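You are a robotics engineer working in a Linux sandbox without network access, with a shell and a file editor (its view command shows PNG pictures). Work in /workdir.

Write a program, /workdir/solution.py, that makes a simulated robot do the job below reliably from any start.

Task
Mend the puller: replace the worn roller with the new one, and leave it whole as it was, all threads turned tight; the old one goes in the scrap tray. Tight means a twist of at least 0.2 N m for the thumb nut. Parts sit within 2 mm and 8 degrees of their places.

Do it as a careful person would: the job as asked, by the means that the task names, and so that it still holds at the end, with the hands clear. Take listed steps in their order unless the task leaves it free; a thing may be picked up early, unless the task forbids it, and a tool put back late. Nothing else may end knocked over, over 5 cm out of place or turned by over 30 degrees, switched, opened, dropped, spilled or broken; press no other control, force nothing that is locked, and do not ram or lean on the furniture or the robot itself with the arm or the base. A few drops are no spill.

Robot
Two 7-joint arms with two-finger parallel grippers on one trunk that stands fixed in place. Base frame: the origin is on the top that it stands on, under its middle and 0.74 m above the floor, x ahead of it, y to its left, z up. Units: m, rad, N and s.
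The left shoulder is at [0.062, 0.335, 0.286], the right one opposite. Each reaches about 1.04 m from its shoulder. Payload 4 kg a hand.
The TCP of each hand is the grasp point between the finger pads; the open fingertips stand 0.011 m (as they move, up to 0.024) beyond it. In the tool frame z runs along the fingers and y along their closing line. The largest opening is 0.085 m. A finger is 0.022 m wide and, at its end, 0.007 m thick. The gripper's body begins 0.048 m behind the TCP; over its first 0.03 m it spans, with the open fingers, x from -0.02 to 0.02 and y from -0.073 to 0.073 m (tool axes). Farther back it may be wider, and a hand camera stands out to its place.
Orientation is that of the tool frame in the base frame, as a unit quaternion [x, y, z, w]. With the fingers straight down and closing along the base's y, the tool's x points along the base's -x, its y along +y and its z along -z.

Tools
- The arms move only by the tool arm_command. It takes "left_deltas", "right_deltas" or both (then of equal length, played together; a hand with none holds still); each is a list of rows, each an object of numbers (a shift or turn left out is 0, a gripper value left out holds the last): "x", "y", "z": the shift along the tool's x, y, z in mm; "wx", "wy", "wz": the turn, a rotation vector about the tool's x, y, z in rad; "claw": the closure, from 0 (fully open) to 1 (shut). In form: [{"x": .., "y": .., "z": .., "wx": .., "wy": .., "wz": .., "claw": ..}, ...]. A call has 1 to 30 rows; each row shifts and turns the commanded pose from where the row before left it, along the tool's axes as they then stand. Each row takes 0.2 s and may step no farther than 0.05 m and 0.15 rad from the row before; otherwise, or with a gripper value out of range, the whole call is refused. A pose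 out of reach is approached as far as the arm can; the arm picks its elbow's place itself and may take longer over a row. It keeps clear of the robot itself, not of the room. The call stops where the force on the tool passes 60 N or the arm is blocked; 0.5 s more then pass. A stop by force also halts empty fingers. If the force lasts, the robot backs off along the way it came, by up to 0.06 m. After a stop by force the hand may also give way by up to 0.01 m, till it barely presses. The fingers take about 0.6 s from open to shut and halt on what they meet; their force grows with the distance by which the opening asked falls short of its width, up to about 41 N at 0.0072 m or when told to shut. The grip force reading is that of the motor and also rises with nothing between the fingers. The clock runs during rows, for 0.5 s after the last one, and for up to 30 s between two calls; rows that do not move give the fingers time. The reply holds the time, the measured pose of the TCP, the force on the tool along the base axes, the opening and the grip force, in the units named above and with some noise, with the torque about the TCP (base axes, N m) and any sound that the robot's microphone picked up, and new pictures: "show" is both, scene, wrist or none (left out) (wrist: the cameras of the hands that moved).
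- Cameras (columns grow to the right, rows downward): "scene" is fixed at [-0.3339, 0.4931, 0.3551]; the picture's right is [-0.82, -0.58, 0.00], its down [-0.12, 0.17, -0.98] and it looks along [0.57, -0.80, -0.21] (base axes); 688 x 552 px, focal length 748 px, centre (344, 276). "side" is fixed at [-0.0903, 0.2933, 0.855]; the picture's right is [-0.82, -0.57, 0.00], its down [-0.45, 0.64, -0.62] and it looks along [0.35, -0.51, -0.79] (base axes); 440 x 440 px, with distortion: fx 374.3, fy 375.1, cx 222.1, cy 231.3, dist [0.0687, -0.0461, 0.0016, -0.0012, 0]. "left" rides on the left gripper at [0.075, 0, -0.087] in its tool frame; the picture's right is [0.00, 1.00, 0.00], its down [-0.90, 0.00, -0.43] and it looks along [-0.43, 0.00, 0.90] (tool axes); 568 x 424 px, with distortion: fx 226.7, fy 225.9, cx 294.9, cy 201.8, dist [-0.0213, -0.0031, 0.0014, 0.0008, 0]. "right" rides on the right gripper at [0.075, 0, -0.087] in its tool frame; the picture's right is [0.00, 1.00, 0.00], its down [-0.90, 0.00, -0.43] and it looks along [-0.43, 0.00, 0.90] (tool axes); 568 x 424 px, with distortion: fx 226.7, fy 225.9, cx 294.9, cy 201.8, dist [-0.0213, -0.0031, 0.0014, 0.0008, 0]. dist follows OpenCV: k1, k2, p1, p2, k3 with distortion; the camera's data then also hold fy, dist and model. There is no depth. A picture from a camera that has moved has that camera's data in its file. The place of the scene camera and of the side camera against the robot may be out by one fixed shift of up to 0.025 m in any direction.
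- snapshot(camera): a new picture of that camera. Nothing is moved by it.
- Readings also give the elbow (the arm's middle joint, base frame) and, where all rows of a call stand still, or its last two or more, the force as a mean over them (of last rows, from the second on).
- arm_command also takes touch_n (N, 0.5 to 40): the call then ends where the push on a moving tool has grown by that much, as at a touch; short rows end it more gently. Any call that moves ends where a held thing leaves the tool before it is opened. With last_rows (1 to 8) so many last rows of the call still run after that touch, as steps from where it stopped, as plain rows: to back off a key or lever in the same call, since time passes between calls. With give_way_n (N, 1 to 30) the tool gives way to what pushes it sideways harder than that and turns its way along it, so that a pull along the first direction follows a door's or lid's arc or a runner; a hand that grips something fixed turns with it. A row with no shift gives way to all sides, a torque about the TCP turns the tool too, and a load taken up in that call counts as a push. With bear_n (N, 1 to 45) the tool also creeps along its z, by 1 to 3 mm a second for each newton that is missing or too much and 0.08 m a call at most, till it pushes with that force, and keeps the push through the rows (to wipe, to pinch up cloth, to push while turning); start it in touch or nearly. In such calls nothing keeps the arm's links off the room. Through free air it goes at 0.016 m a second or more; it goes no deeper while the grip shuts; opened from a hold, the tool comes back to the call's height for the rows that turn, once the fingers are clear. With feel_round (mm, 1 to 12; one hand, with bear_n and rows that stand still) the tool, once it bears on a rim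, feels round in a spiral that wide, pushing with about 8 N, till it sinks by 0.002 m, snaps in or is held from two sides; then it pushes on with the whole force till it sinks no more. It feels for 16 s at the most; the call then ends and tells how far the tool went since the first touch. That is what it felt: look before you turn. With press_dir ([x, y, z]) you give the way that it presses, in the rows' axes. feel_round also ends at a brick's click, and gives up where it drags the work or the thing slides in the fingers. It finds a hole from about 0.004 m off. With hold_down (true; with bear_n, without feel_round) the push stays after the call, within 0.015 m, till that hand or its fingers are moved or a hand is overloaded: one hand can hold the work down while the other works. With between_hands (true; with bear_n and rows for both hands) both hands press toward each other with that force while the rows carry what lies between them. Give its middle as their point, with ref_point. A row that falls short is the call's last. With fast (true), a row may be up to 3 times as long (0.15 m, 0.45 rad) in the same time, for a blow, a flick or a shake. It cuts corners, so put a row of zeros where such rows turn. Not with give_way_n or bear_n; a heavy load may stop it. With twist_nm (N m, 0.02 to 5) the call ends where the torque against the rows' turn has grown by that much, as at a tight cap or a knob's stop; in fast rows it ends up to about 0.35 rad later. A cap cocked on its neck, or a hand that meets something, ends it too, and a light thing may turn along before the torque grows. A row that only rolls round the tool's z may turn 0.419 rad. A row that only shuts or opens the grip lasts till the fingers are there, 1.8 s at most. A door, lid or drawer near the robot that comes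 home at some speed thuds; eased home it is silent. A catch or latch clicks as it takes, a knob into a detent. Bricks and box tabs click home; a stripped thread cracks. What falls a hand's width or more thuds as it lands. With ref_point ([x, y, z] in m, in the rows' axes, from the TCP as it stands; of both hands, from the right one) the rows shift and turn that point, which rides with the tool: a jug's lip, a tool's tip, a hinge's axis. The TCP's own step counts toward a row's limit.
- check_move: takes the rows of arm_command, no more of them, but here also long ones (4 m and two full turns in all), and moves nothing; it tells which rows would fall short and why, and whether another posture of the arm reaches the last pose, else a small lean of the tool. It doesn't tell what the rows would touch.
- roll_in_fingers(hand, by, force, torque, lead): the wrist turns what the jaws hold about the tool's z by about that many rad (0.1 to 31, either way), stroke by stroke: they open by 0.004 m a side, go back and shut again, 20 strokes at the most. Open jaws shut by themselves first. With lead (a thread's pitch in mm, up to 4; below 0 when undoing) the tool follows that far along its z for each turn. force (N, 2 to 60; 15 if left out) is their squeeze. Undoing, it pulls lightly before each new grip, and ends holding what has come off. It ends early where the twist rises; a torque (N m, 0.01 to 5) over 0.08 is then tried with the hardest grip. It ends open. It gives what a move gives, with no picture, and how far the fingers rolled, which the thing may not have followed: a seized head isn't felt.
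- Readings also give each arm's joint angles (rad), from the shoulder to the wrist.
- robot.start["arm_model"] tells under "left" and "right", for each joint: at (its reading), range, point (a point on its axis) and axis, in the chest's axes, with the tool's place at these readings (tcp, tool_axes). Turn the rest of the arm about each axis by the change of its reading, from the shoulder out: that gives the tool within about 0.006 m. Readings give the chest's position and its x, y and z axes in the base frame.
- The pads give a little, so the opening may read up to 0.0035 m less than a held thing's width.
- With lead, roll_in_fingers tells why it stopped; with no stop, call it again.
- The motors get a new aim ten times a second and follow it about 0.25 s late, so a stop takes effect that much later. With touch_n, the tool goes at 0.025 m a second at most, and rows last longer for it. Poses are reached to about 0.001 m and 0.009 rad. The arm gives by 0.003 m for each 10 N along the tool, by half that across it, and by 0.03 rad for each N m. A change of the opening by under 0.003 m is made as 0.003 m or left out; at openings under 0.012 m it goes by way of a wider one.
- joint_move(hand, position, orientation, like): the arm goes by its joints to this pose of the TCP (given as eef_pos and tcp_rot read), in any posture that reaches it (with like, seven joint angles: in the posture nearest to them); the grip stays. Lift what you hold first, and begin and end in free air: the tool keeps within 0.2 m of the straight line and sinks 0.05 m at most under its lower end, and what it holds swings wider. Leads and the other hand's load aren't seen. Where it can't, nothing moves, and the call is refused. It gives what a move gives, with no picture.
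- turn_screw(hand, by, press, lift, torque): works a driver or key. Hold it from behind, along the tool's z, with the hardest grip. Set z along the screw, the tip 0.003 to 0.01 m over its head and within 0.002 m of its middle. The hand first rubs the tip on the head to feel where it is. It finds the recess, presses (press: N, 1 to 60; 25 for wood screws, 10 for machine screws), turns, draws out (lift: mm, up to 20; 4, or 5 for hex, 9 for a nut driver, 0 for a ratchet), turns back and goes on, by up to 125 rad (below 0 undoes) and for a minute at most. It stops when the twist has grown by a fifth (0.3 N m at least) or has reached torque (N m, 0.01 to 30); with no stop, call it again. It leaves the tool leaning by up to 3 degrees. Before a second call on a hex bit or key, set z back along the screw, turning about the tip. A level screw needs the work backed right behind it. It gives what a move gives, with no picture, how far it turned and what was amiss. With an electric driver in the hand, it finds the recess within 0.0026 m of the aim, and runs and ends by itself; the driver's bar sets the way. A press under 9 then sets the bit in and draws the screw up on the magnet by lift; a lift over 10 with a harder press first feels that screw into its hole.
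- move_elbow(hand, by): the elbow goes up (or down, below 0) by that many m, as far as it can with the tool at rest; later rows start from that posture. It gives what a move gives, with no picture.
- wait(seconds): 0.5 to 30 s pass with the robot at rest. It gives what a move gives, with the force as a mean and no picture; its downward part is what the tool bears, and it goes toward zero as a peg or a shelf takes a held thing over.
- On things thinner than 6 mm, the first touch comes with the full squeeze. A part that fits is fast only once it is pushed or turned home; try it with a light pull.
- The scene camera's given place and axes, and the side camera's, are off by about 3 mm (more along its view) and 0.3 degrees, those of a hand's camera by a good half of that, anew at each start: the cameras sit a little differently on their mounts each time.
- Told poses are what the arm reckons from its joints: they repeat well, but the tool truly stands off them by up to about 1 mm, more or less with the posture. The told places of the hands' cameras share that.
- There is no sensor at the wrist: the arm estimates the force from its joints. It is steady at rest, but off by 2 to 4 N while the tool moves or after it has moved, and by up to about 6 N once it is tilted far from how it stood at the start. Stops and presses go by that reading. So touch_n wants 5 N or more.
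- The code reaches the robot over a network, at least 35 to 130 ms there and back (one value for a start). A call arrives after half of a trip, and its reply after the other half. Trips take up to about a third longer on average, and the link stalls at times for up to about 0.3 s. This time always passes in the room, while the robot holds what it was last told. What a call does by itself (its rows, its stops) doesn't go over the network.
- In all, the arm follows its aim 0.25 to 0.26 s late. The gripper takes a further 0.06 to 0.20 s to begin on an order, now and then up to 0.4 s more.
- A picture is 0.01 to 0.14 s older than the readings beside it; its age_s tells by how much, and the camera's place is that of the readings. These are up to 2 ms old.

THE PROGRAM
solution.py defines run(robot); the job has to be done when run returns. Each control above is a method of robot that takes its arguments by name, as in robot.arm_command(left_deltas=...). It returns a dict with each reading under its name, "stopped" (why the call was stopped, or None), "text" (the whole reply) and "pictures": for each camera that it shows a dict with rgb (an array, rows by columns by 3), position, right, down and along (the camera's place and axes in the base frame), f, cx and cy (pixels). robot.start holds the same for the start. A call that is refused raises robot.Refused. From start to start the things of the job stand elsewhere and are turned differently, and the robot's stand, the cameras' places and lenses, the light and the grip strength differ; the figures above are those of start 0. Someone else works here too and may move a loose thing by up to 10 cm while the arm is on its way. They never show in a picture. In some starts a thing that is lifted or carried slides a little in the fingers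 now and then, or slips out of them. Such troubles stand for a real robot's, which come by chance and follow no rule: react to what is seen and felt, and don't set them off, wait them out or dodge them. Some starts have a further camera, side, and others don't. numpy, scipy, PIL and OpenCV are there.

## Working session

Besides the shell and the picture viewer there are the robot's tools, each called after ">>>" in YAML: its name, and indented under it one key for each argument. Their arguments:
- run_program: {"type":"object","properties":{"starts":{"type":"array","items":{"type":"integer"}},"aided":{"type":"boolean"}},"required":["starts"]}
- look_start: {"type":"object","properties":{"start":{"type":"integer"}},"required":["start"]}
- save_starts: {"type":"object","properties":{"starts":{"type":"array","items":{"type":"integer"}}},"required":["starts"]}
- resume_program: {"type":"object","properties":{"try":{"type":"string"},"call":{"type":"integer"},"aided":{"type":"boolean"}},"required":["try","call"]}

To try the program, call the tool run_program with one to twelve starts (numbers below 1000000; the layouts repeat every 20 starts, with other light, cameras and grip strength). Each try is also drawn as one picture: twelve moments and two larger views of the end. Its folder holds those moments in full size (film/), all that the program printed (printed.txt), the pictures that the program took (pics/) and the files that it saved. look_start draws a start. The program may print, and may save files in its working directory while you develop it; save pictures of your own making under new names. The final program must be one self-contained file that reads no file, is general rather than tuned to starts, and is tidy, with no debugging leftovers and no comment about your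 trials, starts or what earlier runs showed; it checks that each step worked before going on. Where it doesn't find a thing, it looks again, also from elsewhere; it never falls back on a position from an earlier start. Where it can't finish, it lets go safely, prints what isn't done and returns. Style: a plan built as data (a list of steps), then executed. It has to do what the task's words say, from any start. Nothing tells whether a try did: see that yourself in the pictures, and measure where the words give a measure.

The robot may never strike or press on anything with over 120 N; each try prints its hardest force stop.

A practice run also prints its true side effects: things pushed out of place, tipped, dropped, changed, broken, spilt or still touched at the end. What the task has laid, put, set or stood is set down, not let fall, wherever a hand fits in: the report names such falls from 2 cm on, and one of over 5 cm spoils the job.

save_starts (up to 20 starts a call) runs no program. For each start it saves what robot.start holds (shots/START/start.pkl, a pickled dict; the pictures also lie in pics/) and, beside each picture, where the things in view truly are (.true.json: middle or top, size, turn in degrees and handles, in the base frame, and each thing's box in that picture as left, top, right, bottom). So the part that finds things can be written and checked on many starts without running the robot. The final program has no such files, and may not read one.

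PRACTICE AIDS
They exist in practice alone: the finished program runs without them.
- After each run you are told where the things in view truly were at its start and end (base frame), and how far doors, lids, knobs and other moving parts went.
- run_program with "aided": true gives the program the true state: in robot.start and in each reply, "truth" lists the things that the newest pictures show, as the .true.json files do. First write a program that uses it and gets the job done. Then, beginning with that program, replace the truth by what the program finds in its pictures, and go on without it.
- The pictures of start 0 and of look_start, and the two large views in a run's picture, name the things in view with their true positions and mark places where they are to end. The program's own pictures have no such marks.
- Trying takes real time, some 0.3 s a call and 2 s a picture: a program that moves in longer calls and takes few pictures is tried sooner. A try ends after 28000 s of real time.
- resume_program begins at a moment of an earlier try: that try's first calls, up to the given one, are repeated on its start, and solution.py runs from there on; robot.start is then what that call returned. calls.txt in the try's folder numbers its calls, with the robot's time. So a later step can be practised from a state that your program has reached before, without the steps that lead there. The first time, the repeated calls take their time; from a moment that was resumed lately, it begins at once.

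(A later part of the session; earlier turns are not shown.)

```bash
cd /workdir && cp final_050.py solution.py && d=$(ls -d runs/*_start349 | tail -1) && grep -E "STEP|roll |free|TROUBLE|STOP|TEXT" $d/notes.txt | cut -c1-140 | head -90; echo; grep -E "roll |free" runs/039_start324/notes.txt | head -16 | cut -c1-140
```

```text
[0 t0] STEP balance_colours
[2 t11] STEP survey
[8 t19] STEP measure_puller
[19 t53] STEP reserve_room gear cover
[20 t53] STEP reserve_room bearing plate
[21 t53] STEP unscrew right thumb nut
[26 t69]   roll 3.14 [1.1 0.8 1.6] F [1.3, -0.2, 5.3] Mz 0.05 [(0.083, 92.0)]
[28 t76]   roll 3.14 [1.2 0.8 1.7] F [-1.7, -2.1, 4.1] Mz 0.03 [(0.084, -83.0)]
[30 t83]   roll 3.14 [1.4 0.3 1.5] F [-0.7, -4.7, 3.8] Mz 0.05 [(0.084, 98.0)]
[32 t90]   roll 3.14 [1.2 0.4 1.4] F [-0.2, -0.7, 2.5] Mz 0.04 [(0.085, -81.0)]
[34 t96]   roll 3.14 [1.5 0.2 1.8] F [1.8, -3.8, 3.3] Mz -0.04 [(0.086, 99.0)]
[36 t104]   roll 3.14 [ 1.8 -0.2  1.5] F [-1.0, -3.5, 3.8] Mz 0.01 [(0.086, -80.0)]
[38 t111]   roll 3.14 [1.6 0.2 1.4] F [-1.5, -4.4, 1.7] Mz 0.1 [(0.087, 100.0)]
[40 t118]   roll 3.14 [1.6 0.1 1.5] F [0.2, -4.4, 4.0] Mz -0.06 [(0.087, -80.0)]
[42 t125]   roll 3.14 [1.5 0.1 1.5] F [0.7, -4.6, 4.1] Mz -0.04 [(0.088, 100.0)]
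[44 t133]   roll 3.14 [ 1.5 -0.2  1.7] F [0.7, -3.1, 3.0] Mz 0.02 [(0.089, -80.0)]
[46 t140]   roll 3.14 [ 1.  -0.   1.3] F [-1.7, -3.9, 1.7] Mz 0.23 [(0.089, 100.0)]
[48 t147]   roll 3.14 [1.1 0.6 1.4] F [0.7, -1.2, 3.1] Mz -0.16 [(0.09, -80.0)]
[50 t154]   roll 3.14 [0.8 0.5 1.4] F [1.1, -0.1, 2.8] Mz -0.02 [(0.09, 100.0)]
[52 t156]   free False [ 1.4 -1.5] [2.8, -0.9, 4.0]
[54 t162]   roll 3.14 [1.1 0.6 1.6] F [-0.9, -0.9, 4.4] Mz 0.11 [(0.09, -81.0)]
[56 t164]   free True [ 2.3 -2.3] [4.4, 0.5, 4.8]
[56 t164] STEP take_off right thumb nut
[64 t175] STEP unscrew left thumb nut
[69 t186]   roll 3.14 [0.7 0.9 1.1] F [0.9, -0.8, 3.6] Mz 0.04 [(0.083, 92.0)]
[71 t193]   roll 3.14 [1.1 0.4 1.8] F [0.9, -1.8, 4.4] Mz -0.21 [(0.084, -84.0)]
[73 t200]   roll 3.14 [1.  0.2 1.6] F [-0.1, -1.8, 4.5] Mz -0.15 [(0.084, 98.0)]
[75 t207]   roll 3.14 [0.8 0.4 1.5] F [-0.3, -2.1, 4.6] Mz 0.01 [(0.085, -81.0)]
[77 t214]   roll 3.14 [1.  0.3 2.2] F [0.1, -2.4, 7.0] Mz 0.06 [(0.086, 99.0)]
[79 t220]   roll 3.14 [0.9 0.1 2. ] F [0.9, -3.2, 4.9] Mz -0.08 [(0.086, -81.0)]
[81 t228]   roll 3.14 [1.2 0.  1.9] F [0.7, -3.1, 4.0] Mz -0.03 [(0.087, 99.0)]
[83 t235]   roll 3.14 [0.7 0.3 1.9] F [0.5, -2.6, 3.5] Mz -0.03 [(0.087, -81.0)]
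[85 t242]   roll 3.14 [1.3 0.1 2.4] F [-0.4, -4.0, 3.3] Mz -0.03 [(0.088, 99.0)]
[87 t249]   roll 3.14 [0.8 0.1 2. ] F [0.3, -2.3, 4.6] Mz 0.15 [(0.089, -80.0)]
[89 t257]   roll 3.14 [ 1.  -0.1  2.2] F [0.4, -1.2, 4.2] Mz 0.05 [(0.089, 100.0)]
[91 t264]   roll 3.14 [0.7 0.9 2.1] F [-2.3, 0.2, 4.3] Mz -0.01 [(0.09, -80.0)]
[93 t271]   roll 3.14 [1.  0.5 2.1] F [-0.6, 0.5, 5.1] Mz 0.1 [(0.09, 100.0)]
[95 t273]   free False [ 1. -1.] [5.1, 0.1, 5.5]
[97 t280]   roll 3.14 [0.8 0.4 1.9] F [-2.1, -1.0, 3.6] Mz -0.07 [(0.09, -81.0)]
[99 t282]   free False [ 1.3 -1.6] [3.6, -0.6, 5.3]
[101 t288]   roll 3.14 [1.2 0.  2.2] F [-1.0, -0.1, 3.6] Mz -0.05 [(0.09, 101.0)]
[103 t290]   free False [ 0.9 -1.2] [3.6, 0.6, 5.3]
[105 t297]   roll 3.14 [1.2 0.3 2.1] F [-0.5, 0.6, 5.6] Mz 0.03 [(0.09, -81.0)]
[107 t299]   free False [ 0.8 -0.8] [5.6, 0.4, 6.4]
[109 t306]   roll 3.14 [1.1 0.4 2.4] F [-0.6, -1.6, 4.1] Mz 0.06 [(0.09, 99.0)]
[111 t309]   free False [ 0.5 -0.3] [4.1, -0.1, 6.3]
[113 t315]   roll 3.14 [1.1 0.4 2.1] F [0.5, -1.4, 5.0] Mz 0.11 [(0.09, -81.0)]
[115 t317]   free False [ 1.  -1.3] [5.0, 0.2, 5.1]
[117 t324]   roll 3.14 [0.7 0.4 2.3] F [-1.2, -0.5, 4.6] Mz 0.07 [(0.09, 100.0)]
[119 t326]   free False [ 0.9 -0.8] [4.6, 0.3, 5.2]
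[121 t333]   roll 3.14 [1.1 0.1 1.9] F [0.0, -1.8, 5.8] Mz -0.06 [(0.09, -80.0)]
[123 t335]   free False [ 1.1 -1.2] [5.8, 2.6, 7.0]
[125 t342]   roll 3.14 [1.  0.1 1.4] F [-1.0, -0.9, 4.2] Mz 0.14 [(0.09, 99.0)]
[127 t344]   free False [ 1.5 -1.4] [4.2, 0.7, 5.6]
[129 t350]   roll 3.14 [1.7 0.1 1.8] F [-1.2, -2.3, 2.7] Mz 0.03 [(0.09, -81.0)]
[131 t352]   free False [ 0.9 -1. ] [2.7, -0.3, 5.1]
[133 t359]   roll 3.14 [0.9 0.6 2.1] F [-1.0, -1.2, 3.4] Mz -0.08 [(0.09, 99.0)]
[135 t361]   free False [ 0.9 -1. ] [3.4, 0.5, 5.4]
[137 t368]   roll 3.14 [1.3 0.  1.7] F [-1.2, -1.5, 3.7] Mz 0.09 [(0.09, -80.0)]
[139 t370]   free False [ 1.  -0.9] [3.7, 0.2, 6.0]
[141 t377]   roll 3.14 [1.3 0.  2.3] F [-1.3, -3.7, 3.3] Mz -0.06 [(0.09, 100.0)]
[143 t379]   free False [ 1.2 -1.3] [3.3, -0.5, 6.4]
[145 t386]   roll 3.14 [1.2 0.6 2. ] F [0.7, -0.8, 3.1] Mz 0.18 [(0.09, -80.0)]
[147 t388]   free False [ 0.8 -0.9] [3.1, -0.3, 6.1]
[149 t395]   roll 3.14 [1.2 0.1 2.1] F [-0.1, -0.5, 3.9] Mz -0.02 [(0.09, 100.0)]
[151 t397]   free False [ 0.8 -0.9] [3.9, 0.5, 5.4]
[153 t404]   roll 3.14 [1.  0.3 2.2] F [-1.0, -1.7, 3.6] Mz 0.07 [(0.09, -80.0)]
[155 t406]   free False [ 1.1 -1. ] [3.6, -0.2, 7.7]
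[157 t413]   roll 3.14 [1.2 0.3 1.7] F [-0.1, -1.6, 2.8] Mz 0.13 [(0.09, 99.0)]
[159 t414]   free False [ 1.2 -1.1] [2.8, -0.9, 4.6]
[161 t422]   roll 3.14 [1.  0.3 2.2] F [0.3, 0.9, 2.9] Mz -0.16 [(0.09, -80.0)]
[163 t423]   free False [ 0.7 -0.9] [2.9, -0.5, 4.0]
[164 t427] TROUBLE the left thumb nut does not come off
[166 t430] STEP withdraw

[30 t72]   roll 3.14 [ 0.1  0.1 -0. ] F [-1.3, 0.8, -0.9] Mz -0.07 [(0.083, 91.0)]
[32 t79]   roll 3.14 [-0.   0.3  0.5] F [-1.9, -0.4, -0.4] Mz -0.05 [(0.084, -88.0)]
[34 t85]   roll 3.14 [0.3 0.2 0.7] F [-2.3, -1.9, 3.2] Mz -0.01 [(0.084, 96.0)]
[36 t92]   roll 3.14 [-0.3  0.5  0.4] F [-1.3, -0.2, -0.1] Mz -0.03 [(0.085, -83.0)]
[38 t99]   roll 3.14 [0.1 0.4 0.2] F [-3.4, 0.3, 1.1] Mz -0.09 [(0.086, 98.0)]
[40 t105]   roll 3.14 [-0.   0.2  0.3] F [-3.2, -0.1, 0.1] Mz 0.03 [(0.086, -82.0)]
[42 t112]   roll 3.14 [ 0.4 -0.3  0.5] F [-1.2, -1.9, -0.3] Mz -0.06 [(0.087, 99.0)]
[44 t118]   roll 3.14 [0.1 0.1 0.4] F [-1.9, -1.5, -0.3] Mz 0.02 [(0.087, -81.0)]
[46 t125]   roll 3.14 [ 0.4 -0.2 -0.1] F [0.8, -1.2, 0.1] Mz -0.15 [(0.088, 99.0)]
[48 t132]   roll 3.14 [-0.  -0.   0.6] F [-1.2, -1.0, 0.5] Mz -0.05 [(0.089, -81.0)]
[50 t138]   roll 3.14 [0.1 0.1 0.1] F [-0.5, -2.6, 0.6] Mz -0.08 [(0.089, 99.0)]
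[52 t145]   roll 3.14 [0.5 0.1 0.7] F [-0.8, -1.1, 2.7] Mz -0.04 [(0.09, -81.0)]
[54 t152]   roll 3.14 [-0.2  1.   0.7] F [-3.4, 0.2, 1.0] Mz -0.08 [(0.091, 100.0)]
[56 t154]   free True [ 2.7 -2.5] [1.0, -1.6, 0.6]
[69 t178]   roll 3.14 [-0.1  0.4  0. ] F [-2.0, 3.2, 0.8] Mz -0.19 [(0.083, 91.0)]
[71 t184]   roll 3.14 [ 0.1  0.2 -0.5] F [-2.7, -1.8, 1.5] Mz -0.09 [(0.084, -87.0)]
```

```bash
cd /workdir && md5sum solution.py final_050.py && diff -r src src_050 && echo same && wc -l solution.py && grep -n "def nut_is_free" -A 32 src/d_job.py
```

```text
9c04ec54d77f8c704403d16a6dceec45  solution.py
9c04ec54d77f8c704403d16a6dceec45  final_050.py
same
1739 solution.py
343:    def nut_is_free(self):
344-        """Pull lightly at the nut in the fingers: it follows only if it is off its thread."""
345-        arm, pose, height = self.arm, self.arm.pose.copy(), self.arm.tcp[2]
346-        arm.push(pose + UP * 0.0035, 0.002)
347-        followed = arm.tcp[2] - height
348-        arm.push(pose, 0.002)
349-        return followed > 0.0022
350-
351-    def tighten(self, start):
352-        """Grip the nut anew and turn on slowly till the fingers slip. Tells whether the twist showed it tight."""
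353-        arm = self.arm
354-        arm.roll(start[3] - arm.pose[3], opening=NUT.width + 0.01)
355-        arm.move(start)
356-        twists = []
357-        for number in range(13):
358-            arm.roll(-0.08, opening=0 if number == 4 else None, rate=0.05)
359-            twists.append(arm.twist)
360-        arm.roll(-0.5, rate=0.05)
361-        free, gripped = np.mean(twists[1:4]), np.array(twists[4:-1])
362-        return (gripped[1:] + gripped[:-1]).max() / 2 - free > TIGHT
363-
364-    # ---- finding things
365-
366-    def locate(self, view, name):
367-        """Measure a thing near where it is thought to be. Tells whether it is there."""
368-        kind, place = KINDS[name], self.places[name]
369-        headings = [0.0] if kind.round else place.heading + np.radians(np.arange(-9, 9.1, 1.5))
370-        # Straight edges still match when a thing is shifted along them, so such a thing is sought more widely.
371-        score, seen = match(view, kind, place.top, 0.012 if kind.round else kind.radius, anywhere, headings, 0.001)
372-        if score < 0.35 or np.linalg.norm(seen.top - place.top) > 0.018:
373-            return False
374-
375-        def scene(numbers):
```

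```bash
cd /workdir && grep -n "def unscrew" -A 60 src/d_job.py; grep -n "def screw_tight" -A 75 src/d_job.py
```

```text
139:    def unscrew(self, name):
140-        """Turn a thumb nut off its thread, half a turn at a stroke, till a light pull lifts it."""
141-        if name not in self.seated:
142-            return
143-        arm, place = self.arm, self.places[name]
144-        self.reach_round(name, self.puller_yaw() - 0.75 * np.pi)
145-        for _ in range(30):
146-            rise = min(THREAD_PITCH / 2, self.resting_place(name).top[2] - place.top[2])
147-            arm.roll(np.pi, opening=0, after=rise)
148-            self.check_grip(name)
149-            place.top[2] += rise
150-            if rise < THREAD_PITCH / 2 and self.nut_is_free():
151-                self.take_hold(name)
152-                return
153-            arm.roll(-np.pi, opening=NUT.width + 0.01)
154-        raise Trouble(f"the {name} does not come off")
155-
156-    def take_off(self, name):
157-        """Stand a part on the table."""
158-        if name not in self.parked:
159-            self.fetch(name)
160-            self.set_aside()
161-
162-    def scrap(self, name):
163-        """Set a part down in the middle of the scrap tray. One that lies in there out of reach may stay."""
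164-        if not self.hold:
165-            self.look_for("scrap tray")
166-            try:
167-                self.grasp(name)
168-            except NoRoom:
169-                if self.in_tray(name):
170-                    return
171-                raise
172-        self.lift()
173-        for _ in range(4):
174-            tray = self.places["scrap tray"]
175-            yaws, leans = np.array(list(product(YAWS, LEANS))).T
176-            poses = self.hold.poses(tray.top, TRAY_FLOOR, yaws, leans)
177-            pose = self.first_open(self.ranked(poses, hand_balls(KINDS[name].width + SLACK)))
178-            self.travel(pose + UP * 0.09)
179-            if not self.locate(self.arm.view(self.mount), "scrap tray"):
180-                self.search("scrap tray")
181-            if np.linalg.norm(self.places["scrap tray"].top - tray.top) < 0.006:
182-                break
183-        else:
184-            raise Trouble("the scrap tray does not stay put")
185-        self.travel(pose + UP * 0.03)
186-        self.set_down(pose, self.hold.place(pose, TRAY_FLOOR))
187-
188-    def put_on(self, name):
189-        """Thread a part onto its shaft or studs and lower it onto its seat."""
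190-        arm, kind, seat = self.arm, KINDS[name], self.resting_place(name)
191-        if self.hold:
192-            self.set_aside()
193-        self.fetch(name)
194-        entry = SHAFT_TOP if PARTS[name][1] in (WHEEL_SHAFT, ROLLER_SHAFT) else STUD_TOP
195-        for nudge in NUDGES:
196-            self.travel(self.over_seat(seat, entry + 0.008))
197-            self.check_hold()
198-            shift = np.array([*nudge, 0, 0, 0])
199-            self.carry(self.over_seat(seat, entry + 0.003) + shift, 0.004)
220:    def screw_tight(self, name):
221-        """Run a thumb nut down its thread, half a turn at a stroke, and tighten it."""
222-        if name not in self.seated:
223-            self.put_on(name)
224-        arm, place, seat = self.arm, self.places[name], self.seat(name)
225-        self.reach_round(name, self.puller_yaw() + 0.25 * np.pi)
226-        engaged = place.top[2] < self.resting_place(name).top[2]
227-        for _ in range(30):
228-            start, to_go = arm.pose.copy(), place.top[2] - seat.top[2]
229-            press, fall, nearly = 0 if engaged else 0.002, min(THREAD_PITCH / 2, to_go), to_go < THREAD_PITCH
230-            resisted = arm.roll(-np.pi, opening=0, before=-press, after=press - fall, twist_nm=0.3 if nearly else 1)
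231-            self.check_grip(name)
232-            engaged = engaged or not self.nut_is_free()
233-            place.top[2] -= fall * engaged
234-            if nearly and (resisted or to_go == fall) and self.tighten(start):
235-                self.let_go(name, seat)
236-                return
237-            arm.roll(start[3] - arm.pose[3], opening=NUT.width + 0.01)
238-            if resisted or nearly or not engaged:
239-                arm.move(start - UP * fall * engaged)
240-        raise Trouble(f"the {name} does not get tight")
241-
242-    def check_work(self):
243-        """See that the worn roller is still in the tray and that the puller looks whole."""
244-        self.look_for("scrap tray")
245-        self.look_for("worn roller")
246-        if not self.in_tray("worn roller"):
247-            self.scrap("worn roller")
248-        view, edges = self.look_at(self.bench.on_puller(0, 0, STUD_TOP), 0.055), whole_puller_edges()
249-        _, share = fit(lambda shift: [(view, placed(edges, self.bench.puller.top + shift, self.bench.puller.axes))],
250-                       np.zeros(3), [0.001] * 3)
251-        if share < 0.55:
252-            raise Trouble("the puller does not look whole")
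253-
254-    def withdraw(self):
255-        self.travel(np.array([*SURVEY_SPOTS[1], SURVEY_HEIGHT, HOME_YAW, 0]))
256-
257-    # ---- when a step fails
258-
259-    def back_off(self):
260-        """Get the hand clear of the work."""
261-        arm = self.arm
262-        self.tried, self.failed = [], self.failed + self.tried
263-        if not self.still_holds():
264-            arm.fingers(arm.opening + 0.01)
265-        if arm.pose[2] < CLEAR_HEIGHT:
266-            arm.push(arm.pose + UP * (CLEAR_HEIGHT - arm.pose[2]), 0.012)
267-        self.still_holds()
268-
269-    def still_holds(self):
270-        if self.hold and not self.grips(self.hold.name):
271-            self.lose(self.hold.name)
272-        return bool(self.hold)
273-
274-    def lose(self, name):
275-        """Count a part as fallen somewhere below the hand; a fallen part is searched for before it is taken."""
276-        self.hold, self.places[name] = None, Place(self.arm.tcp * [1, 1, 0], self.arm.pose[3] - HOME_YAW, LYING)
277-        self.seated.discard(name)
278-        self.parked.discard(name)
279-
280-    def make_way(self, name, trouble):
281-        """Get at a part that is out of sight or reach: take off what is over the puller's base, or slide it clear."""
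282-        over = [other for other in PARTS if other in self.seated and "roller" not in other]
283-        if over and (isinstance(trouble, NotSeen) or self.bench.floor(self.places[name].top, [name]) == BASE_TOP):
284-            trouble.detour = [("reserve_room", other) for other in over if not KINDS[other].round]
285-            trouble.detour += [("take_off", other) for other in [*over, name]]
286-            trouble.detour += [("put_on", other) for other in reversed(over) if "new roller" in self.seated]
287-        elif isinstance(trouble, NoRoom) and not (name == "worn roller" and self.in_tray(name)):
288-            self.draw_clear(name)
289-
290-    def give_up(self):
291-        """Put down what is in the hand, on the table or else right where it is, and leave the table."""
292-        for move in (self.set_aside, self.lower_and_open, self.withdraw):
293-            try:
294-                if self.hold or (move == self.withdraw and self.bench.gap is not None):
295-                    move()
```

```bash
cd /workdir && ls runs | tail -15 && wc -l runs/052_start349/notes.txt && head -c 7000 runs/052_start349/notes.txt; echo; cat exp/first.py
```

```text
048_start324
049_start324
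050_start347
050_start348
050_start349
050_start350
050_start351
050_start352
050_start353
050_start354
050_start355
050_start356
050_start357
051_start349
052_start349
98 runs/052_start349/notes.txt
[0 t0] STEP balance_colours
[2 t11] STEP survey
[8 t19]    match 0.03 (array([-100., -192.,   75.]), -78.0)
[8 t19]    match 0.59 (array([290.,  26.,  75.]), -0.2)
[8 t19]    match 0.47 (array([292.,  24.,  75.]), -0.2)
[8 t19]    match 0.59 (array([382., -74.,  30.]), 0.0)
[8 t19]    match 0.54 (array([384., -72.,  30.]), 0.0)
[8 t19]    match 0.56 (array([382., -70.,  30.]), 0.0)
[8 t19]    match 0.92 (array([ 420., -286.,   28.]), 0.2)
[8 t19]    match 0.26 (array([ 420., -286.,   28.]), 0.2)
[8 t19]    match 0.81 (array([ 418., -284.,   28.]), 0.2)
[8 t19] STEP measure_puller
[11 t37]    match 0.69 (array([291.,  26.,  75.]), -0.2)
[13 t39]    match 0.65 (array([290.,  27.,  75.]), -0.2)
[15 t43]    match 0.47 (array([291.,  24.,  75.]), -0.2)
[17 t47]    match 0.65 (array([287.,  24.,  75.]), -0.2)
[19 t53]    match 0.65 (array([291.,  26.,  75.]), -0.2)
[19 t53]    fit 0.83 [288.8  25.7   0.7  -1.   -1.3  -1.7   2.7  -2.9   2.1]
[19 t53]    fit 0.63 [ 288.9   25.7 3144.    -0.5   -1.1   -1.1   -0.7   -3.8    0.2]
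[19 t53] STEP reserve_room gear cover
[20 t53]   best [188.   26.   23.2] [-90.   0.] of 8880
[20 t53] STEP reserve_room bearing plate
[21 t53]   best [413.  152.   23.2] [-60.   0.] of 4995
[21 t53] STEP unscrew right thumb nut
[26 t69]   roll 3.14 [1.1 0.8 1.6] F [1.3, -0.2, 5.3] Mz 0.05 [(0.083, 92.0)]
[28 t76]   roll 3.14 [1.2 0.8 1.7] F [-1.7, -2.1, 4.1] Mz 0.03 [(0.084, -83.0)]
[30 t83]   roll 3.14 [1.4 0.3 1.5] F [-0.7, -4.7, 3.8] Mz 0.05 [(0.084, 98.0)]
[32 t90]   roll 3.14 [1.2 0.4 1.4] F [-0.2, -0.7, 2.5] Mz 0.04 [(0.085, -81.0)]
[34 t96]   roll 3.14 [1.5 0.2 1.8] F [1.8, -3.8, 3.3] Mz -0.04 [(0.086, 99.0)]
[36 t104]   roll 3.14 [ 1.8 -0.2  1.5] F [-1.0, -3.5, 3.8] Mz 0.01 [(0.086, -80.0)]
[38 t111]   roll 3.14 [1.6 0.2 1.4] F [-1.5, -4.4, 1.7] Mz 0.1 [(0.087, 100.0)]
[40 t118]   roll 3.14 [1.6 0.1 1.5] F [0.2, -4.4, 4.0] Mz -0.06 [(0.087, -80.0)]
[42 t125]   roll 3.14 [1.5 0.1 1.5] F [0.7, -4.6, 4.1] Mz -0.04 [(0.088, 100.0)]
[44 t133]   roll 3.14 [ 1.5 -0.2  1.7] F [0.7, -3.1, 3.0] Mz 0.02 [(0.089, -80.0)]
[46 t140]   roll 3.14 [ 1.  -0.   1.3] F [-1.7, -3.9, 1.7] Mz 0.23 [(0.089, 100.0)]
[48 t147]   roll 3.14 [1.1 0.6 1.4] F [0.7, -1.2, 3.1] Mz -0.16 [(0.09, -80.0)]
[50 t154]   roll 3.14 [0.8 0.5 1.4] F [1.1, -0.1, 2.8] Mz -0.02 [(0.09, 100.0)]
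[52 t156]   free False [ 1.4 -1.5] [2.8, -0.9, 4.0]
[54 t162]   roll 3.14 [1.1 0.6 1.6] F [-0.9, -0.9, 4.4] Mz 0.11 [(0.09, -81.0)]
[56 t164]   free True [ 2.3 -2.3] [4.4, 0.5, 4.8]
[56 t164]   hold right thumb nut [ 0.4  0.  12.9] lean 0 op 0.0256 grip 41.0
[56 t164] STEP take_off right thumb nut
[58 t166]   best [269.  -91.4  27.9] [-90.   0.] of 2817
[61 t172]   push [269.  -91.4  26.9] off [ 0.4 -0.1  0.7] F [1.2, 0.8, 2.8]
[64 t175]    match 0.82 (array([270., -90.,  15.]), 0.0)
[64 t175]    fit 0.86 [269.5 -90.9   0. ]
[64 t175]   locate right thumb nut True [269.5 -90.9  15. ] truth [270. -92.   8.] yaw -126.0 tilt 0
[64 t175] STEP unscrew left thumb nut
[69 t186]   roll 3.14 [0.7 0.9 1.1] F [0.9, -0.8, 3.6] Mz 0.04 [(0.083, 92.0)]
[71 t193]   roll 3.14 [1.1 0.4 1.8] F [0.9, -1.8, 4.4] Mz -0.21 [(0.084, -84.0)]
[73 t200]   roll 3.14 [1.  0.2 1.6] F [-0.1, -1.8, 4.5] Mz -0.15 [(0.084, 98.0)]
[75 t207]   roll 3.14 [0.8 0.4 1.5] F [-0.3, -2.1, 4.6] Mz 0.01 [(0.085, -81.0)]
[77 t214]   roll 3.14 [1.  0.3 2.2] F [0.1, -2.4, 7.0] Mz 0.06 [(0.086, 99.0)]
[79 t220]   roll 3.14 [0.9 0.1 2. ] F [0.9, -3.2, 4.9] Mz -0.08 [(0.086, -81.0)]
[81 t228]   roll 3.14 [1.2 0.  1.9] F [0.7, -3.1, 4.0] Mz -0.03 [(0.087, 99.0)]
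[83 t235]   roll 3.14 [0.7 0.3 1.9] F [0.5, -2.6, 3.5] Mz -0.03 [(0.087, -81.0)]
[85 t242]   roll 3.14 [1.3 0.1 2.4] F [-0.4, -4.0, 3.3] Mz -0.03 [(0.088, 99.0)]
[87 t249]   roll 3.14 [0.8 0.1 2. ] F [0.3, -2.3, 4.6] Mz 0.15 [(0.089, -80.0)]
[89 t257]   roll 3.14 [ 1.  -0.1  2.2] F [0.4, -1.2, 4.2] Mz 0.05 [(0.089, 100.0)]
[91 t264]   roll 3.14 [0.7 0.9 2.1] F [-2.3, 0.2, 4.3] Mz -0.01 [(0.09, -80.0)]
[93 t271]   roll 3.14 [1.  0.5 2.1] F [-0.6, 0.5, 5.1] Mz 0.1 [(0.09, 100.0)]
[95 t273]   free False [ 1. -1.] [5.1, 0.1, 5.5]
[97 t280]   roll 3.14 [0.8 0.4 1.9] F [-2.1, -1.0, 3.6] Mz -0.07 [(0.09, -81.0)]
[99 t282]   free False [ 1.3 -1.6] [3.6, -0.6, 5.3]
[101 t288]   roll 3.14 [1.2 0.  2.2] F [-1.0, -0.1, 3.6] Mz -0.05 [(0.09, 101.0)]
[103 t290]   free False [ 0.9 -1.2] [3.6, 0.6, 5.3]
[105 t297]   roll 3.14 [1.2 0.3 2.1] F [-0.5, 0.6, 5.6] Mz 0.03 [(0.09, -81.0)]
[107 t299]   free False [ 0.8 -0.8] [5.6, 0.4, 6.4]
[109 t306]   roll 3.14 [1.1 0.4 2.4] F [-0.6, -1.6, 4.1] Mz 0.06 [(0.09, 99.0)]
[111 t309]   free False [ 0.5 -0.3] [4.1, -0.1, 6.3]
[113 t315]   roll 3.14 [1.1 0.4 2.1] F [0.5, -1.4, 5.0] Mz 0.11 [(0.09, -81.0)]
[115 t317]   free False [ 1.  -1.3] [5.0, 0.2, 5.1]
[117 t324]   roll 3.14 [0.7 0.4 2.3] F [-1.2, -0.5, 4.6] Mz 0.07 [(0.09, 100.0)]
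[119 t326]   free False [ 0.9 -0.8] [4.6, 0.3, 5.2]
[121 t333]   roll 3.14 [1.1 0.1 1.9] F [0.0, -1.8, 5.8] Mz -0.06 [(0.09, -80.0)]
[123 t335]   free False [ 1.1 -1.2] [5.8, 2.6, 7.0]
[125 t342]   roll 3.14 [1.  0.1 1.4] F [-1.0, -0.9, 4.2] Mz 0.14 [(0.09, 99.0)]
[127 t344]   free False [ 1.5 -1.4] [4.2, 0.7, 5.6]
[129 t350]   roll 3.14 [1.7 0.1 1.8] F [-1.2, -2.3, 2.7] Mz 0.03 [(0.09, -81.0)]
[131 t352]   free False [ 0.9 -1. ] [2.7, -0.3, 5.1]
[133 t359]   roll 3.14 [0.9 0.6 2.1] F [-1.0, -1.2, 3.4] Mz -0.08 [(0.09, 99.0)]
[135 t361]   free False [ 0.9 -1. ] [3.4, 0.5, 5.4]
[137 t368]   roll 3.14 [1.3 0.  1.7] F [-1.2, -1.5, 3.7] Mz 0.09 [(0.09, -80.0)]
[139 t370]   free False [ 1.  -0.9] [3.7, 0.2, 6.0]
[141 t377]   roll 3.14 [1.3 0.  2.3] F [-1.3, -3.7, 3.3] Mz -0.06 [(0.09, 100.0)]
[143 t379]   free False [ 1.2 -1.3] [3.3, -0.5, 6.4]
[145 t386]   roll 3.14 [1.2 0.6 2. ] F [0.7, -0.8, 3.1] Mz 0.18 [(0.09, -80.0)]
[147 t388]   free False [ 0.8 -0.9] [3.1, -0.3, 6.1]
[149 t395]   roll 3.14 [1.2 0.1 2.1] F [-0.1, -0.5, 3.9] Mz -0.02 [(0.09, 100.0)]
[151 t397]   free False [ 0.8 -0.9] [3.9, 0.5, 5.4]
[153 t404]   roll 3.14 [1.  0.3 2.2] F [-1.0, -1.7, 3.6] Mz 0.07 [(0.09, -80.0)]
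[155 t406]   free False [ 1.1 -1. ] [3.6, -0.2, 7.7]
[157 t413]   roll 3.14 [1.2 0.3 1.7] F [-0.1, -1.6, 2.8] Mz 0.13 [(0.09, 99.0)]
[159 t414]   free False [ 1.2 -1.1] [2.8, -0.9, 4.6]
[161 t422]   roll 3.14 [1.  0.3 2.2] F [0.3, 0.9, 2.9] Mz -0.16 [(0.09, -80.0)]
[163 t423]   free False [ 0.7 -0.9] [2.9, -0.5, 4.0]
[164 t427] TROUBLE the left thumb nut does not come off
[166 t430] STEP withdraw

PLAN[:] = PLAN[1:PLAN.index(("take_off", "left thumb nut"))]
ATTEMPTS = 1
```

```bash
cd /workdir && cat src/c_arm.py | sed -n 95,260p; cat src/z_dev.py
```

```text
            left = (position - self.tcp) @ way / (way @ way) * way
            self.pose, self.aim, self.aim_axes = pose - [*left, 0, 0], position - left, axes
        return stopped

    def move(self, pose, step=0.04, **options):
        """Go straight to a pose through free air, and check that the tool is there."""
        length = np.linalg.norm((pose - self.pose)[:3])
        if self.push(pose, step, **options):
            raise Trouble(self.reply["stopped"])
        miss, turn = np.linalg.norm(self.tcp - self.aim), Rotation.from_matrix(self.axes @ self.aim_axes.T).as_rotvec()
        if miss > 0.004 + 0.015 * length or np.linalg.norm(turn) > 0.04:
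            self.restart()
            raise Trouble("the arm fell short")
        self.aim = self.aim + (0.25 if miss < 0.002 else 0.8) * (self.tcp - self.aim)
        self.aim_axes = Rotation.from_rotvec(0.25 * turn).as_matrix() @ self.aim_axes

    def roll(self, angle, opening=None, before=0.0, after=0.0, rate=0.4, **options):
        """Set the fingers, turn about the vertical, and rise before and after that. Tells whether it was stopped."""
        count = int(abs(angle) / rate) + 1
        turn, before, after = round(-angle / count, 3), round(before, 4), round(after, 4)
        rows = [] if opening is None else [{"claw": 1 - opening / FULL_OPENING}]
        rows += [{"z": -1000 * before}] * bool(before) + [{"wz": turn}] * count + [{"z": -1000 * after}] * bool(after)
        if self.send(rows, **options):
            return True
        self.pose = self.pose + [0, 0, before + after, -turn * count, 0]
        self.aim = self.aim - self.aim_axes[:, 2] * (before + after)
        self.aim_axes = self.aim_axes @ turned(turn * count)
        return False

    def feel_round(self):
        """Bear down on what is held and feel round till it sinks."""
        if not self.send([{"x": 0.0}] * 3, bear_n=12, feel_round=2, press_dir=(-self.axes[2]).round(3).tolist()):
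            self.pose[:3], self.aim = self.tcp, self.tcp.copy()

    def rise(self, height):
        """Go up from the work, which may have held the tool off its commanded pose."""
        self.push(self.pose + UP * height, 0.02)
        if np.linalg.norm(self.tcp - self.aim) > 0.0025:
            self.restart()

    def fingers(self, opening):
        self.send([{"claw": float(np.clip(1 - opening / FULL_OPENING, 0, 1))}])

    def view(self, mount):
        self.send([{"x": 0.0}], show="wrist")
        return View(self.reply["pictures"][self.hand], self.tcp, mount, self.gains)

    def wrist(self, poses):
        """From the shoulder to the wrist, and the last joint's angle with the elbow on top."""
        arm = poses[..., :3] - WRIST_OFFSET * tool_axes(poses)[..., 2] - self.shoulder
        return arm, poses[..., 3] + np.pi - np.arctan2(arm[..., 1], arm[..., 0])

    def reaches(self, poses):
        arm, last_joint = self.wrist(poses)
        length = np.linalg.norm(arm, axis=-1)
        return (length > 0.255) & (length < 0.715) & (abs(last_joint) < 2.45) & (np.hypot(*arm[..., :2].T).T > 0.15)

    @property
    def twisted(self):
        """Whether the arm has wandered into a posture with its upper arm, forearm or wrist flipped."""
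        _, _, upper_arm, _, forearm, wrist, _ = self.reply[f"{self.hand}_joint angles"]
        return abs(upper_arm) > 2.2 or abs(forearm) > 2.0 or wrist < 0

    def can_follow(self, way):
        rows, _, _ = self.rows(way, step=0.12, turn=0.5)
        return "short" not in self.call("check_move", **{f"{self.hand}_deltas": rows[:30]})["text"]

    def swing(self, pose):
        """Go to an upright pose by the joints, into the posture with the elbow on top. Tells whether they could."""
        (x, y, z), last_joint = self.wrist(pose)
        elbow = np.arccos((x * x + y * y + z * z - UPPER_ARM ** 2 - FOREARM ** 2) / (2 * UPPER_ARM * FOREARM))
        lift = np.arctan2(np.hypot(x, y), z) - np.arctan2(FOREARM * np.sin(elbow), UPPER_ARM + FOREARM * np.cos(elbow))
        side = -np.sign(self.shoulder[1])
        like = [side * np.arctan2(y, x), lift, 0, elbow, 0, np.pi - lift - elbow, side * wrapped(last_joint)]
        try:
            self.read(self.robot.joint_move(hand=self.hand, position=pose[:3].tolist(), like=np.array(like).tolist(),
                                            orientation=Rotation.from_matrix(tool_axes(pose)).as_quat().tolist()))
        except self.robot.Refused:
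            return False
        self.restart()
        if np.linalg.norm(self.tcp - pose[:3]) > 0.01:
            raise Trouble(f"the {self.hand} arm did not get to its place")
        return True

    def unfold(self, pose):
        """Rise well clear and swing to a pose; where there is no way to it, by way of one ahead of the shoulder."""
        self.push(self.pose + UP * (SWING_HEIGHT - self.pose[2]))
        if self.swing(pose):
            return
        x, y, _ = self.shoulder
        if not any(self.swing(np.array([x + ahead, y, SWING_HEIGHT, *pose[3:]])) for ahead in (0.34, 0.46)):
            raise Trouble(f"the {self.hand} arm finds no way to its place")
        self.move(np.r_[pose[:3], self.pose[3:]])


class Bench:
    """What is known of the table: where it is bare, where the things are, and how much room they leave."""

    CELL, CORNER = 0.003, np.array([-0.1, -0.55])

    def __init__(self, working_shoulder, idle_shoulder):
        ticks = [self.CORNER[axis] + self.CELL * np.arange(count) for axis, count in enumerate((267, 350))]
        self.points = np.stack([*np.meshgrid(*ticks, indexing="ij"), np.zeros((267, 350))], -1)
        self.bare = np.zeros((267, 350), bool)
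        self.gap = None     # signed distance to whatever is neither bare table nor a known thing
        self.robot = [(*working_shoulder[:2], 0, 0, 0, 0.052, 0.4), (*idle_shoulder[:2], 0, 0, 0, 0.066, 0.6), *MAST]
        self.puller = None
        self.places = {}

    def at(self, layer, points):
        cells = np.rint((points[..., :2] - self.CORNER) / self.CELL).astype(int).clip(0, np.array(layer.shape) - 1)
        return layer[cells[..., 0], cells[..., 1]]

    def enclosed(self):
        """The bare table together with whatever stands within it."""
        radius = 0.1 / self.CELL
        return ndimage.distance_transform_edt(ndimage.distance_transform_edt(~self.bare) < radius) > radius - 1

    def on_puller(self, x, y, z):
        return self.puller.top + turned(self.puller.heading) @ [x, y, z]

    def blocks(self, without=()):
        """The robot, the puller and the known things as blocks."""
        blocks = list(self.robot) + pieces_as_blocks(PULLER_BLOCKS, self.puller)
        for name, place in self.places.items():
            if name not in without:
                blocks += [KINDS[name].block(place)] if name in PARTS else pieces_as_blocks(TRAY_BLOCKS, place)
        return np.array(blocks)

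    def floor(self, points, without=()):
        """The height of the broad known thing under each point, or of the table."""
        blocks = self.blocks(without)
        blocks = blocks[(blocks[:, 3:5].min(1) > 0.02) & (blocks[:, 6] < STUD_TOP)]
        return ((self.beside(blocks, points) < 0.002) * blocks[:, 6]).max(-1)

    @staticmethod
    def beside(blocks, points):
        """The level distance from each point to each block."""
        x, y, heading, half_x, half_y, corner, _ = blocks.T
        offset = ((points[..., :1] - x) + 1j * (points[..., 1:2] - y)) * np.exp(-1j * heading)
        out_x, out_y = abs(offset.real) - half_x, abs(offset.imag) - half_y
        return np.hypot(out_x.clip(0), out_y.clip(0)) + np.maximum(out_x, out_y).clip(None, 0) - corner

    def map_strangers(self):
        """Whatever is not bare table, nor a known thing or its shadow, is to be kept clear of.

        So is all behind such a thing beyond the puller, where white paper may pass for bare table.
        """
        strange = ~self.bare & (self.beside(self.blocks(), self.points).min(-1) > 0.03)
        strange = ndimage.binary_opening(strange, iterations=6)
        strange |= np.maximum.accumulate(strange & (self.points[..., 0] > self.puller.top[0] + 0.1))
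        self.gap = self.CELL * (ndimage.distance_transform_edt(~strange) - ndimage.distance_transform_edt(strange))

    def from_strangers(self, points):
        """Strange things are taken to be 0.28 m high, and from 0.11 m up to lean away from the robot as leaflets do."""
        nearer = points - (points[..., 2:] - 0.11).clip(0) * [0.5, 0, 0]
        return np.max([self.at(self.gap, points), self.at(self.gap, nearer), points[..., 2] - 0.28], axis=0)

    def clearance(self, points, without=()):
        """The distance from points in the air to the nearest thing on the table."""
        blocks = self.blocks(without)
        beside, above = self.beside(blocks, points), points[..., 2:] - blocks[:, 6]
        known = np.where((beside > 0) & (above > 0), np.hypot(beside, above), np.maximum(beside, above)).min(-1)
        return np.minimum(known, self.from_strangers(points))

    def room(self, poses, balls, without=()):


# ================= development hook (not part of the final program)
import pickle as _pk, time as _tm, traceback as _tb, os as _os
np.set_printoptions(suppress=True, linewidth=220, precision=1)
_LOG = []; _NOTES = open('notes.txt', 'w'); _T = [0.0]
_JOB = []
class _Hand(BaseException): pass
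def _note(*a):
    print(f'[{len(_LOG)} t{_T[0]:.0f}]', *a, file=_NOTES, flush=True)
class _Rec:
    def __init__(s, robot, old=None, upto=0):
        s.r = robot; s.Refused = robot.Refused; s.old = old; s.upto = upto; s.truth = {}
        s.start = old['start'] if old else robot.start
    def __getattr__(s, name):
        def f(**kw):
            i = len(_LOG)
            if i == s.upto and s.old and 'experiment' in globals() and not _JOB[1:]: _JOB.append(1); raise _Hand()
            if i < s.upto:
                n, k, rep = s.old['log'][i]
                if n != name: _note('REPLAY MISMATCH', i, n, name)
                _LOG.append((n, k, rep)); rep = _unpack(rep)
            else:
                try: rep = getattr(s.r, name)(**kw)
                except s.Refused as e:
                    _note('REFUSED', name, e); _LOG.append((name, kw, {'refused': str(e)})); raise
                _LOG.append((name, kw, _pack(rep)))
            if 'refused' in rep: raise s.Refused(rep['refused'])
            _T[0] = rep.get('t', _T[0])
            if rep.get('stopped'): _note('   STOP', rep['stopped'][:150], np.array(rep.get('right_eef_pos', 0)) * 1000)
            odd = [l for l in rep['text'].split('\n') if not l.startswith(('left_', 'right_', 'chest', 't:', 'right joints', 'left joints', 'every row', 'stopped', 'head pan', 'stops so far'))]
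            if odd: _note('   TEXT', ' | '.join(odd)[:250])
            return rep
        return f
def _pack(rep):
    rep = dict(rep); rep['pictures'] = {c: dict(p, rgb=cv2.imencode('.png', p['rgb'])[1]) for c, p in rep.get('pictures', {}).items()}; return rep
def _unpack(rep):
    rep = dict(rep); rep['pictures'] = {c: dict(p, rgb=cv2.imdecode(p['rgb'], 1)) for c, p in rep.get('pictures', {}).items()}; return rep
def _wrap(owner, name, say):
    g = globals() if owner is None else None
    f = g[name] if g else getattr(owner, name)
    def w(*a, **k):
        r = f(*a, **k)
        try: say(r, *a, **k)
        except Exception as e: _note('note failed', name, repr(e))
        return r
    if g: g[name] = w
    else: setattr(owner, name, w)
def _truth(job, name):
    key = {'new roller': 'roller'}.get(name, name.replace('left ', '').replace('right ', ''))
    ts = [t for t in job.arm.reply.get('truth') or [] if t['name'] == key]
    if not ts: return ''
    p = job.places[name].top if name in job.places else job.arm.tcp
    t = min(ts, key=lambda t: np.linalg.norm(np.array(t['centre'][:2]) - p[:2]))
    return f"truth {np.array(t['centre']) * 1000} yaw {t['yaw']} tilt {t['tilt']}"
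_wrap(None, 'match', lambda r, v, kind, *a: _note('   match %.2f' % r[0], r[1] and (r[1].top * 1000, round(float(np.degrees(r[1].heading)), 1))))
_wrap(None, 'fit', lambda r, scene, *a, **k: 'posture' not in scene.__qualname__ and _note('   fit %.2f' % r[1], r[0] * 1000))
_wrap(Job, 'locate', lambda r, job, v, name, *a, **k: _note('  locate', name, r, job.places[name].top * 1000, _truth(job, name)))
_wrap(Job, 'first_open', lambda r, job, poses, **k: _note('  best', r[:3] * 1000, np.degrees(r[3:]), 'of', len(poses)))
_wrap(Job, 'take_hold', lambda r, job, name: _note('  hold', name, job.hold.origin * 1000, 'lean %.0f' % np.degrees(job.hold.lean), 'op', job.arm.opening, 'grip', job.arm.reply['right_grasp_force']))
_wrap(Job, 'nut_is_free', lambda r, job: _note('  free', r, (np.diff([_LOG[i][2]['right_eef_pos'][2] for i in (-3, -2, -1)]) * 1000), [_LOG[i][2]['right_force'][2] for i in (-3, -2, -1)]))
_wrap(Arm, 'roll', lambda r, arm, angle, **k: arm.opening < 0.03 and abs(angle) > 1 and _note('  roll %.2f' % angle, (arm.tcp - arm.aim) * 1000, 'F', arm.reply['right_force'], 'Mz', arm.twist, [(t['centre'][2], t['yaw']) for t in arm.reply.get('truth') or [] if t['name'] == 'thumb nut' and np.linalg.norm(t['centre'][:2] - arm.tcp[:2]) < 0.01]))
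_wrap(Arm, 'push', lambda r, arm, pose, step=0.04, **k: step < 0.005 and 'touch_n' in k and _note('  push', pose[:3] * 1000, 'off', (arm.tcp - pose[:3]) * 1000, 'F', arm.reply['right_force']))
_wrap(Job, 'tighten', lambda r, job, start: _note('  tighten', r, [l[2]['right_moment'][2] for l in _LOG[-13:]]))
_wrap(Job, '__init__', lambda r, job, robot: _JOB.append(job))
_wrap(None, 'posture', lambda r, views, kind, foot, floor: _note('   posture', r and (r.top * 1000, np.degrees([r.heading, r.tilt])), [(t['name'], t['centre'], t['yaw'], t['tilt']) for t in _JOB[0].arm.reply.get('truth') or [] if 'centre' in t and np.linalg.norm(t['centre'][:2] - foot[:2]) < 0.02]))
_wrap(Job, 'sightings', lambda r, job, view, name, around, span: _note('  sightings', name, [p.top * 1000 for p in r[:4]]))
_wrap(Job, 'middle_of_play', lambda r, job: _note('  play', [np.array(l[2]['right_eef_pos'][:2]) * 1000 for l in _LOG[-6:]], r * 1000))
_wrap(Arm, 'feel_round', lambda r, arm: _note('  feel', arm.tcp * 1000))
def _steps():
    for name in {s[0] for s in PLAN}:
        def mk(name, f):
            def w(job, *a):
                _note('STEP', name, *a)
                try: return f(job, *a)
                except Trouble as e: _note('TROUBLE', e); raise
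            return w
        setattr(Job, name, mk(name, getattr(Job, name)))
_steps()
_run = run
def run(robot):
    old = _pk.load(open(REPLAY[0], 'rb')) if REPLAY else None
    rec = _Rec(robot, old, REPLAY[1] if REPLAY else 0)
    try:
        try: _run(rec)
        except _Hand: experiment(_JOB[0])
    except Exception: _note(_tb.format_exc()); print('CRASH', _tb.format_exc()[-300:])
    finally: _pk.dump({'start': rec.start, 'log': _LOG}, open('log.pkl', 'wb'))
import builtins as _bi
def print(*a, **k):
    text = ' '.join(map(str, a))
    if 'file' in k: _bi.print(*a, **k)
    elif text.startswith(('The puller', 'Not done', 'CRASH')): _bi.print(text[:60] if text[0] != 'C' else text)
```

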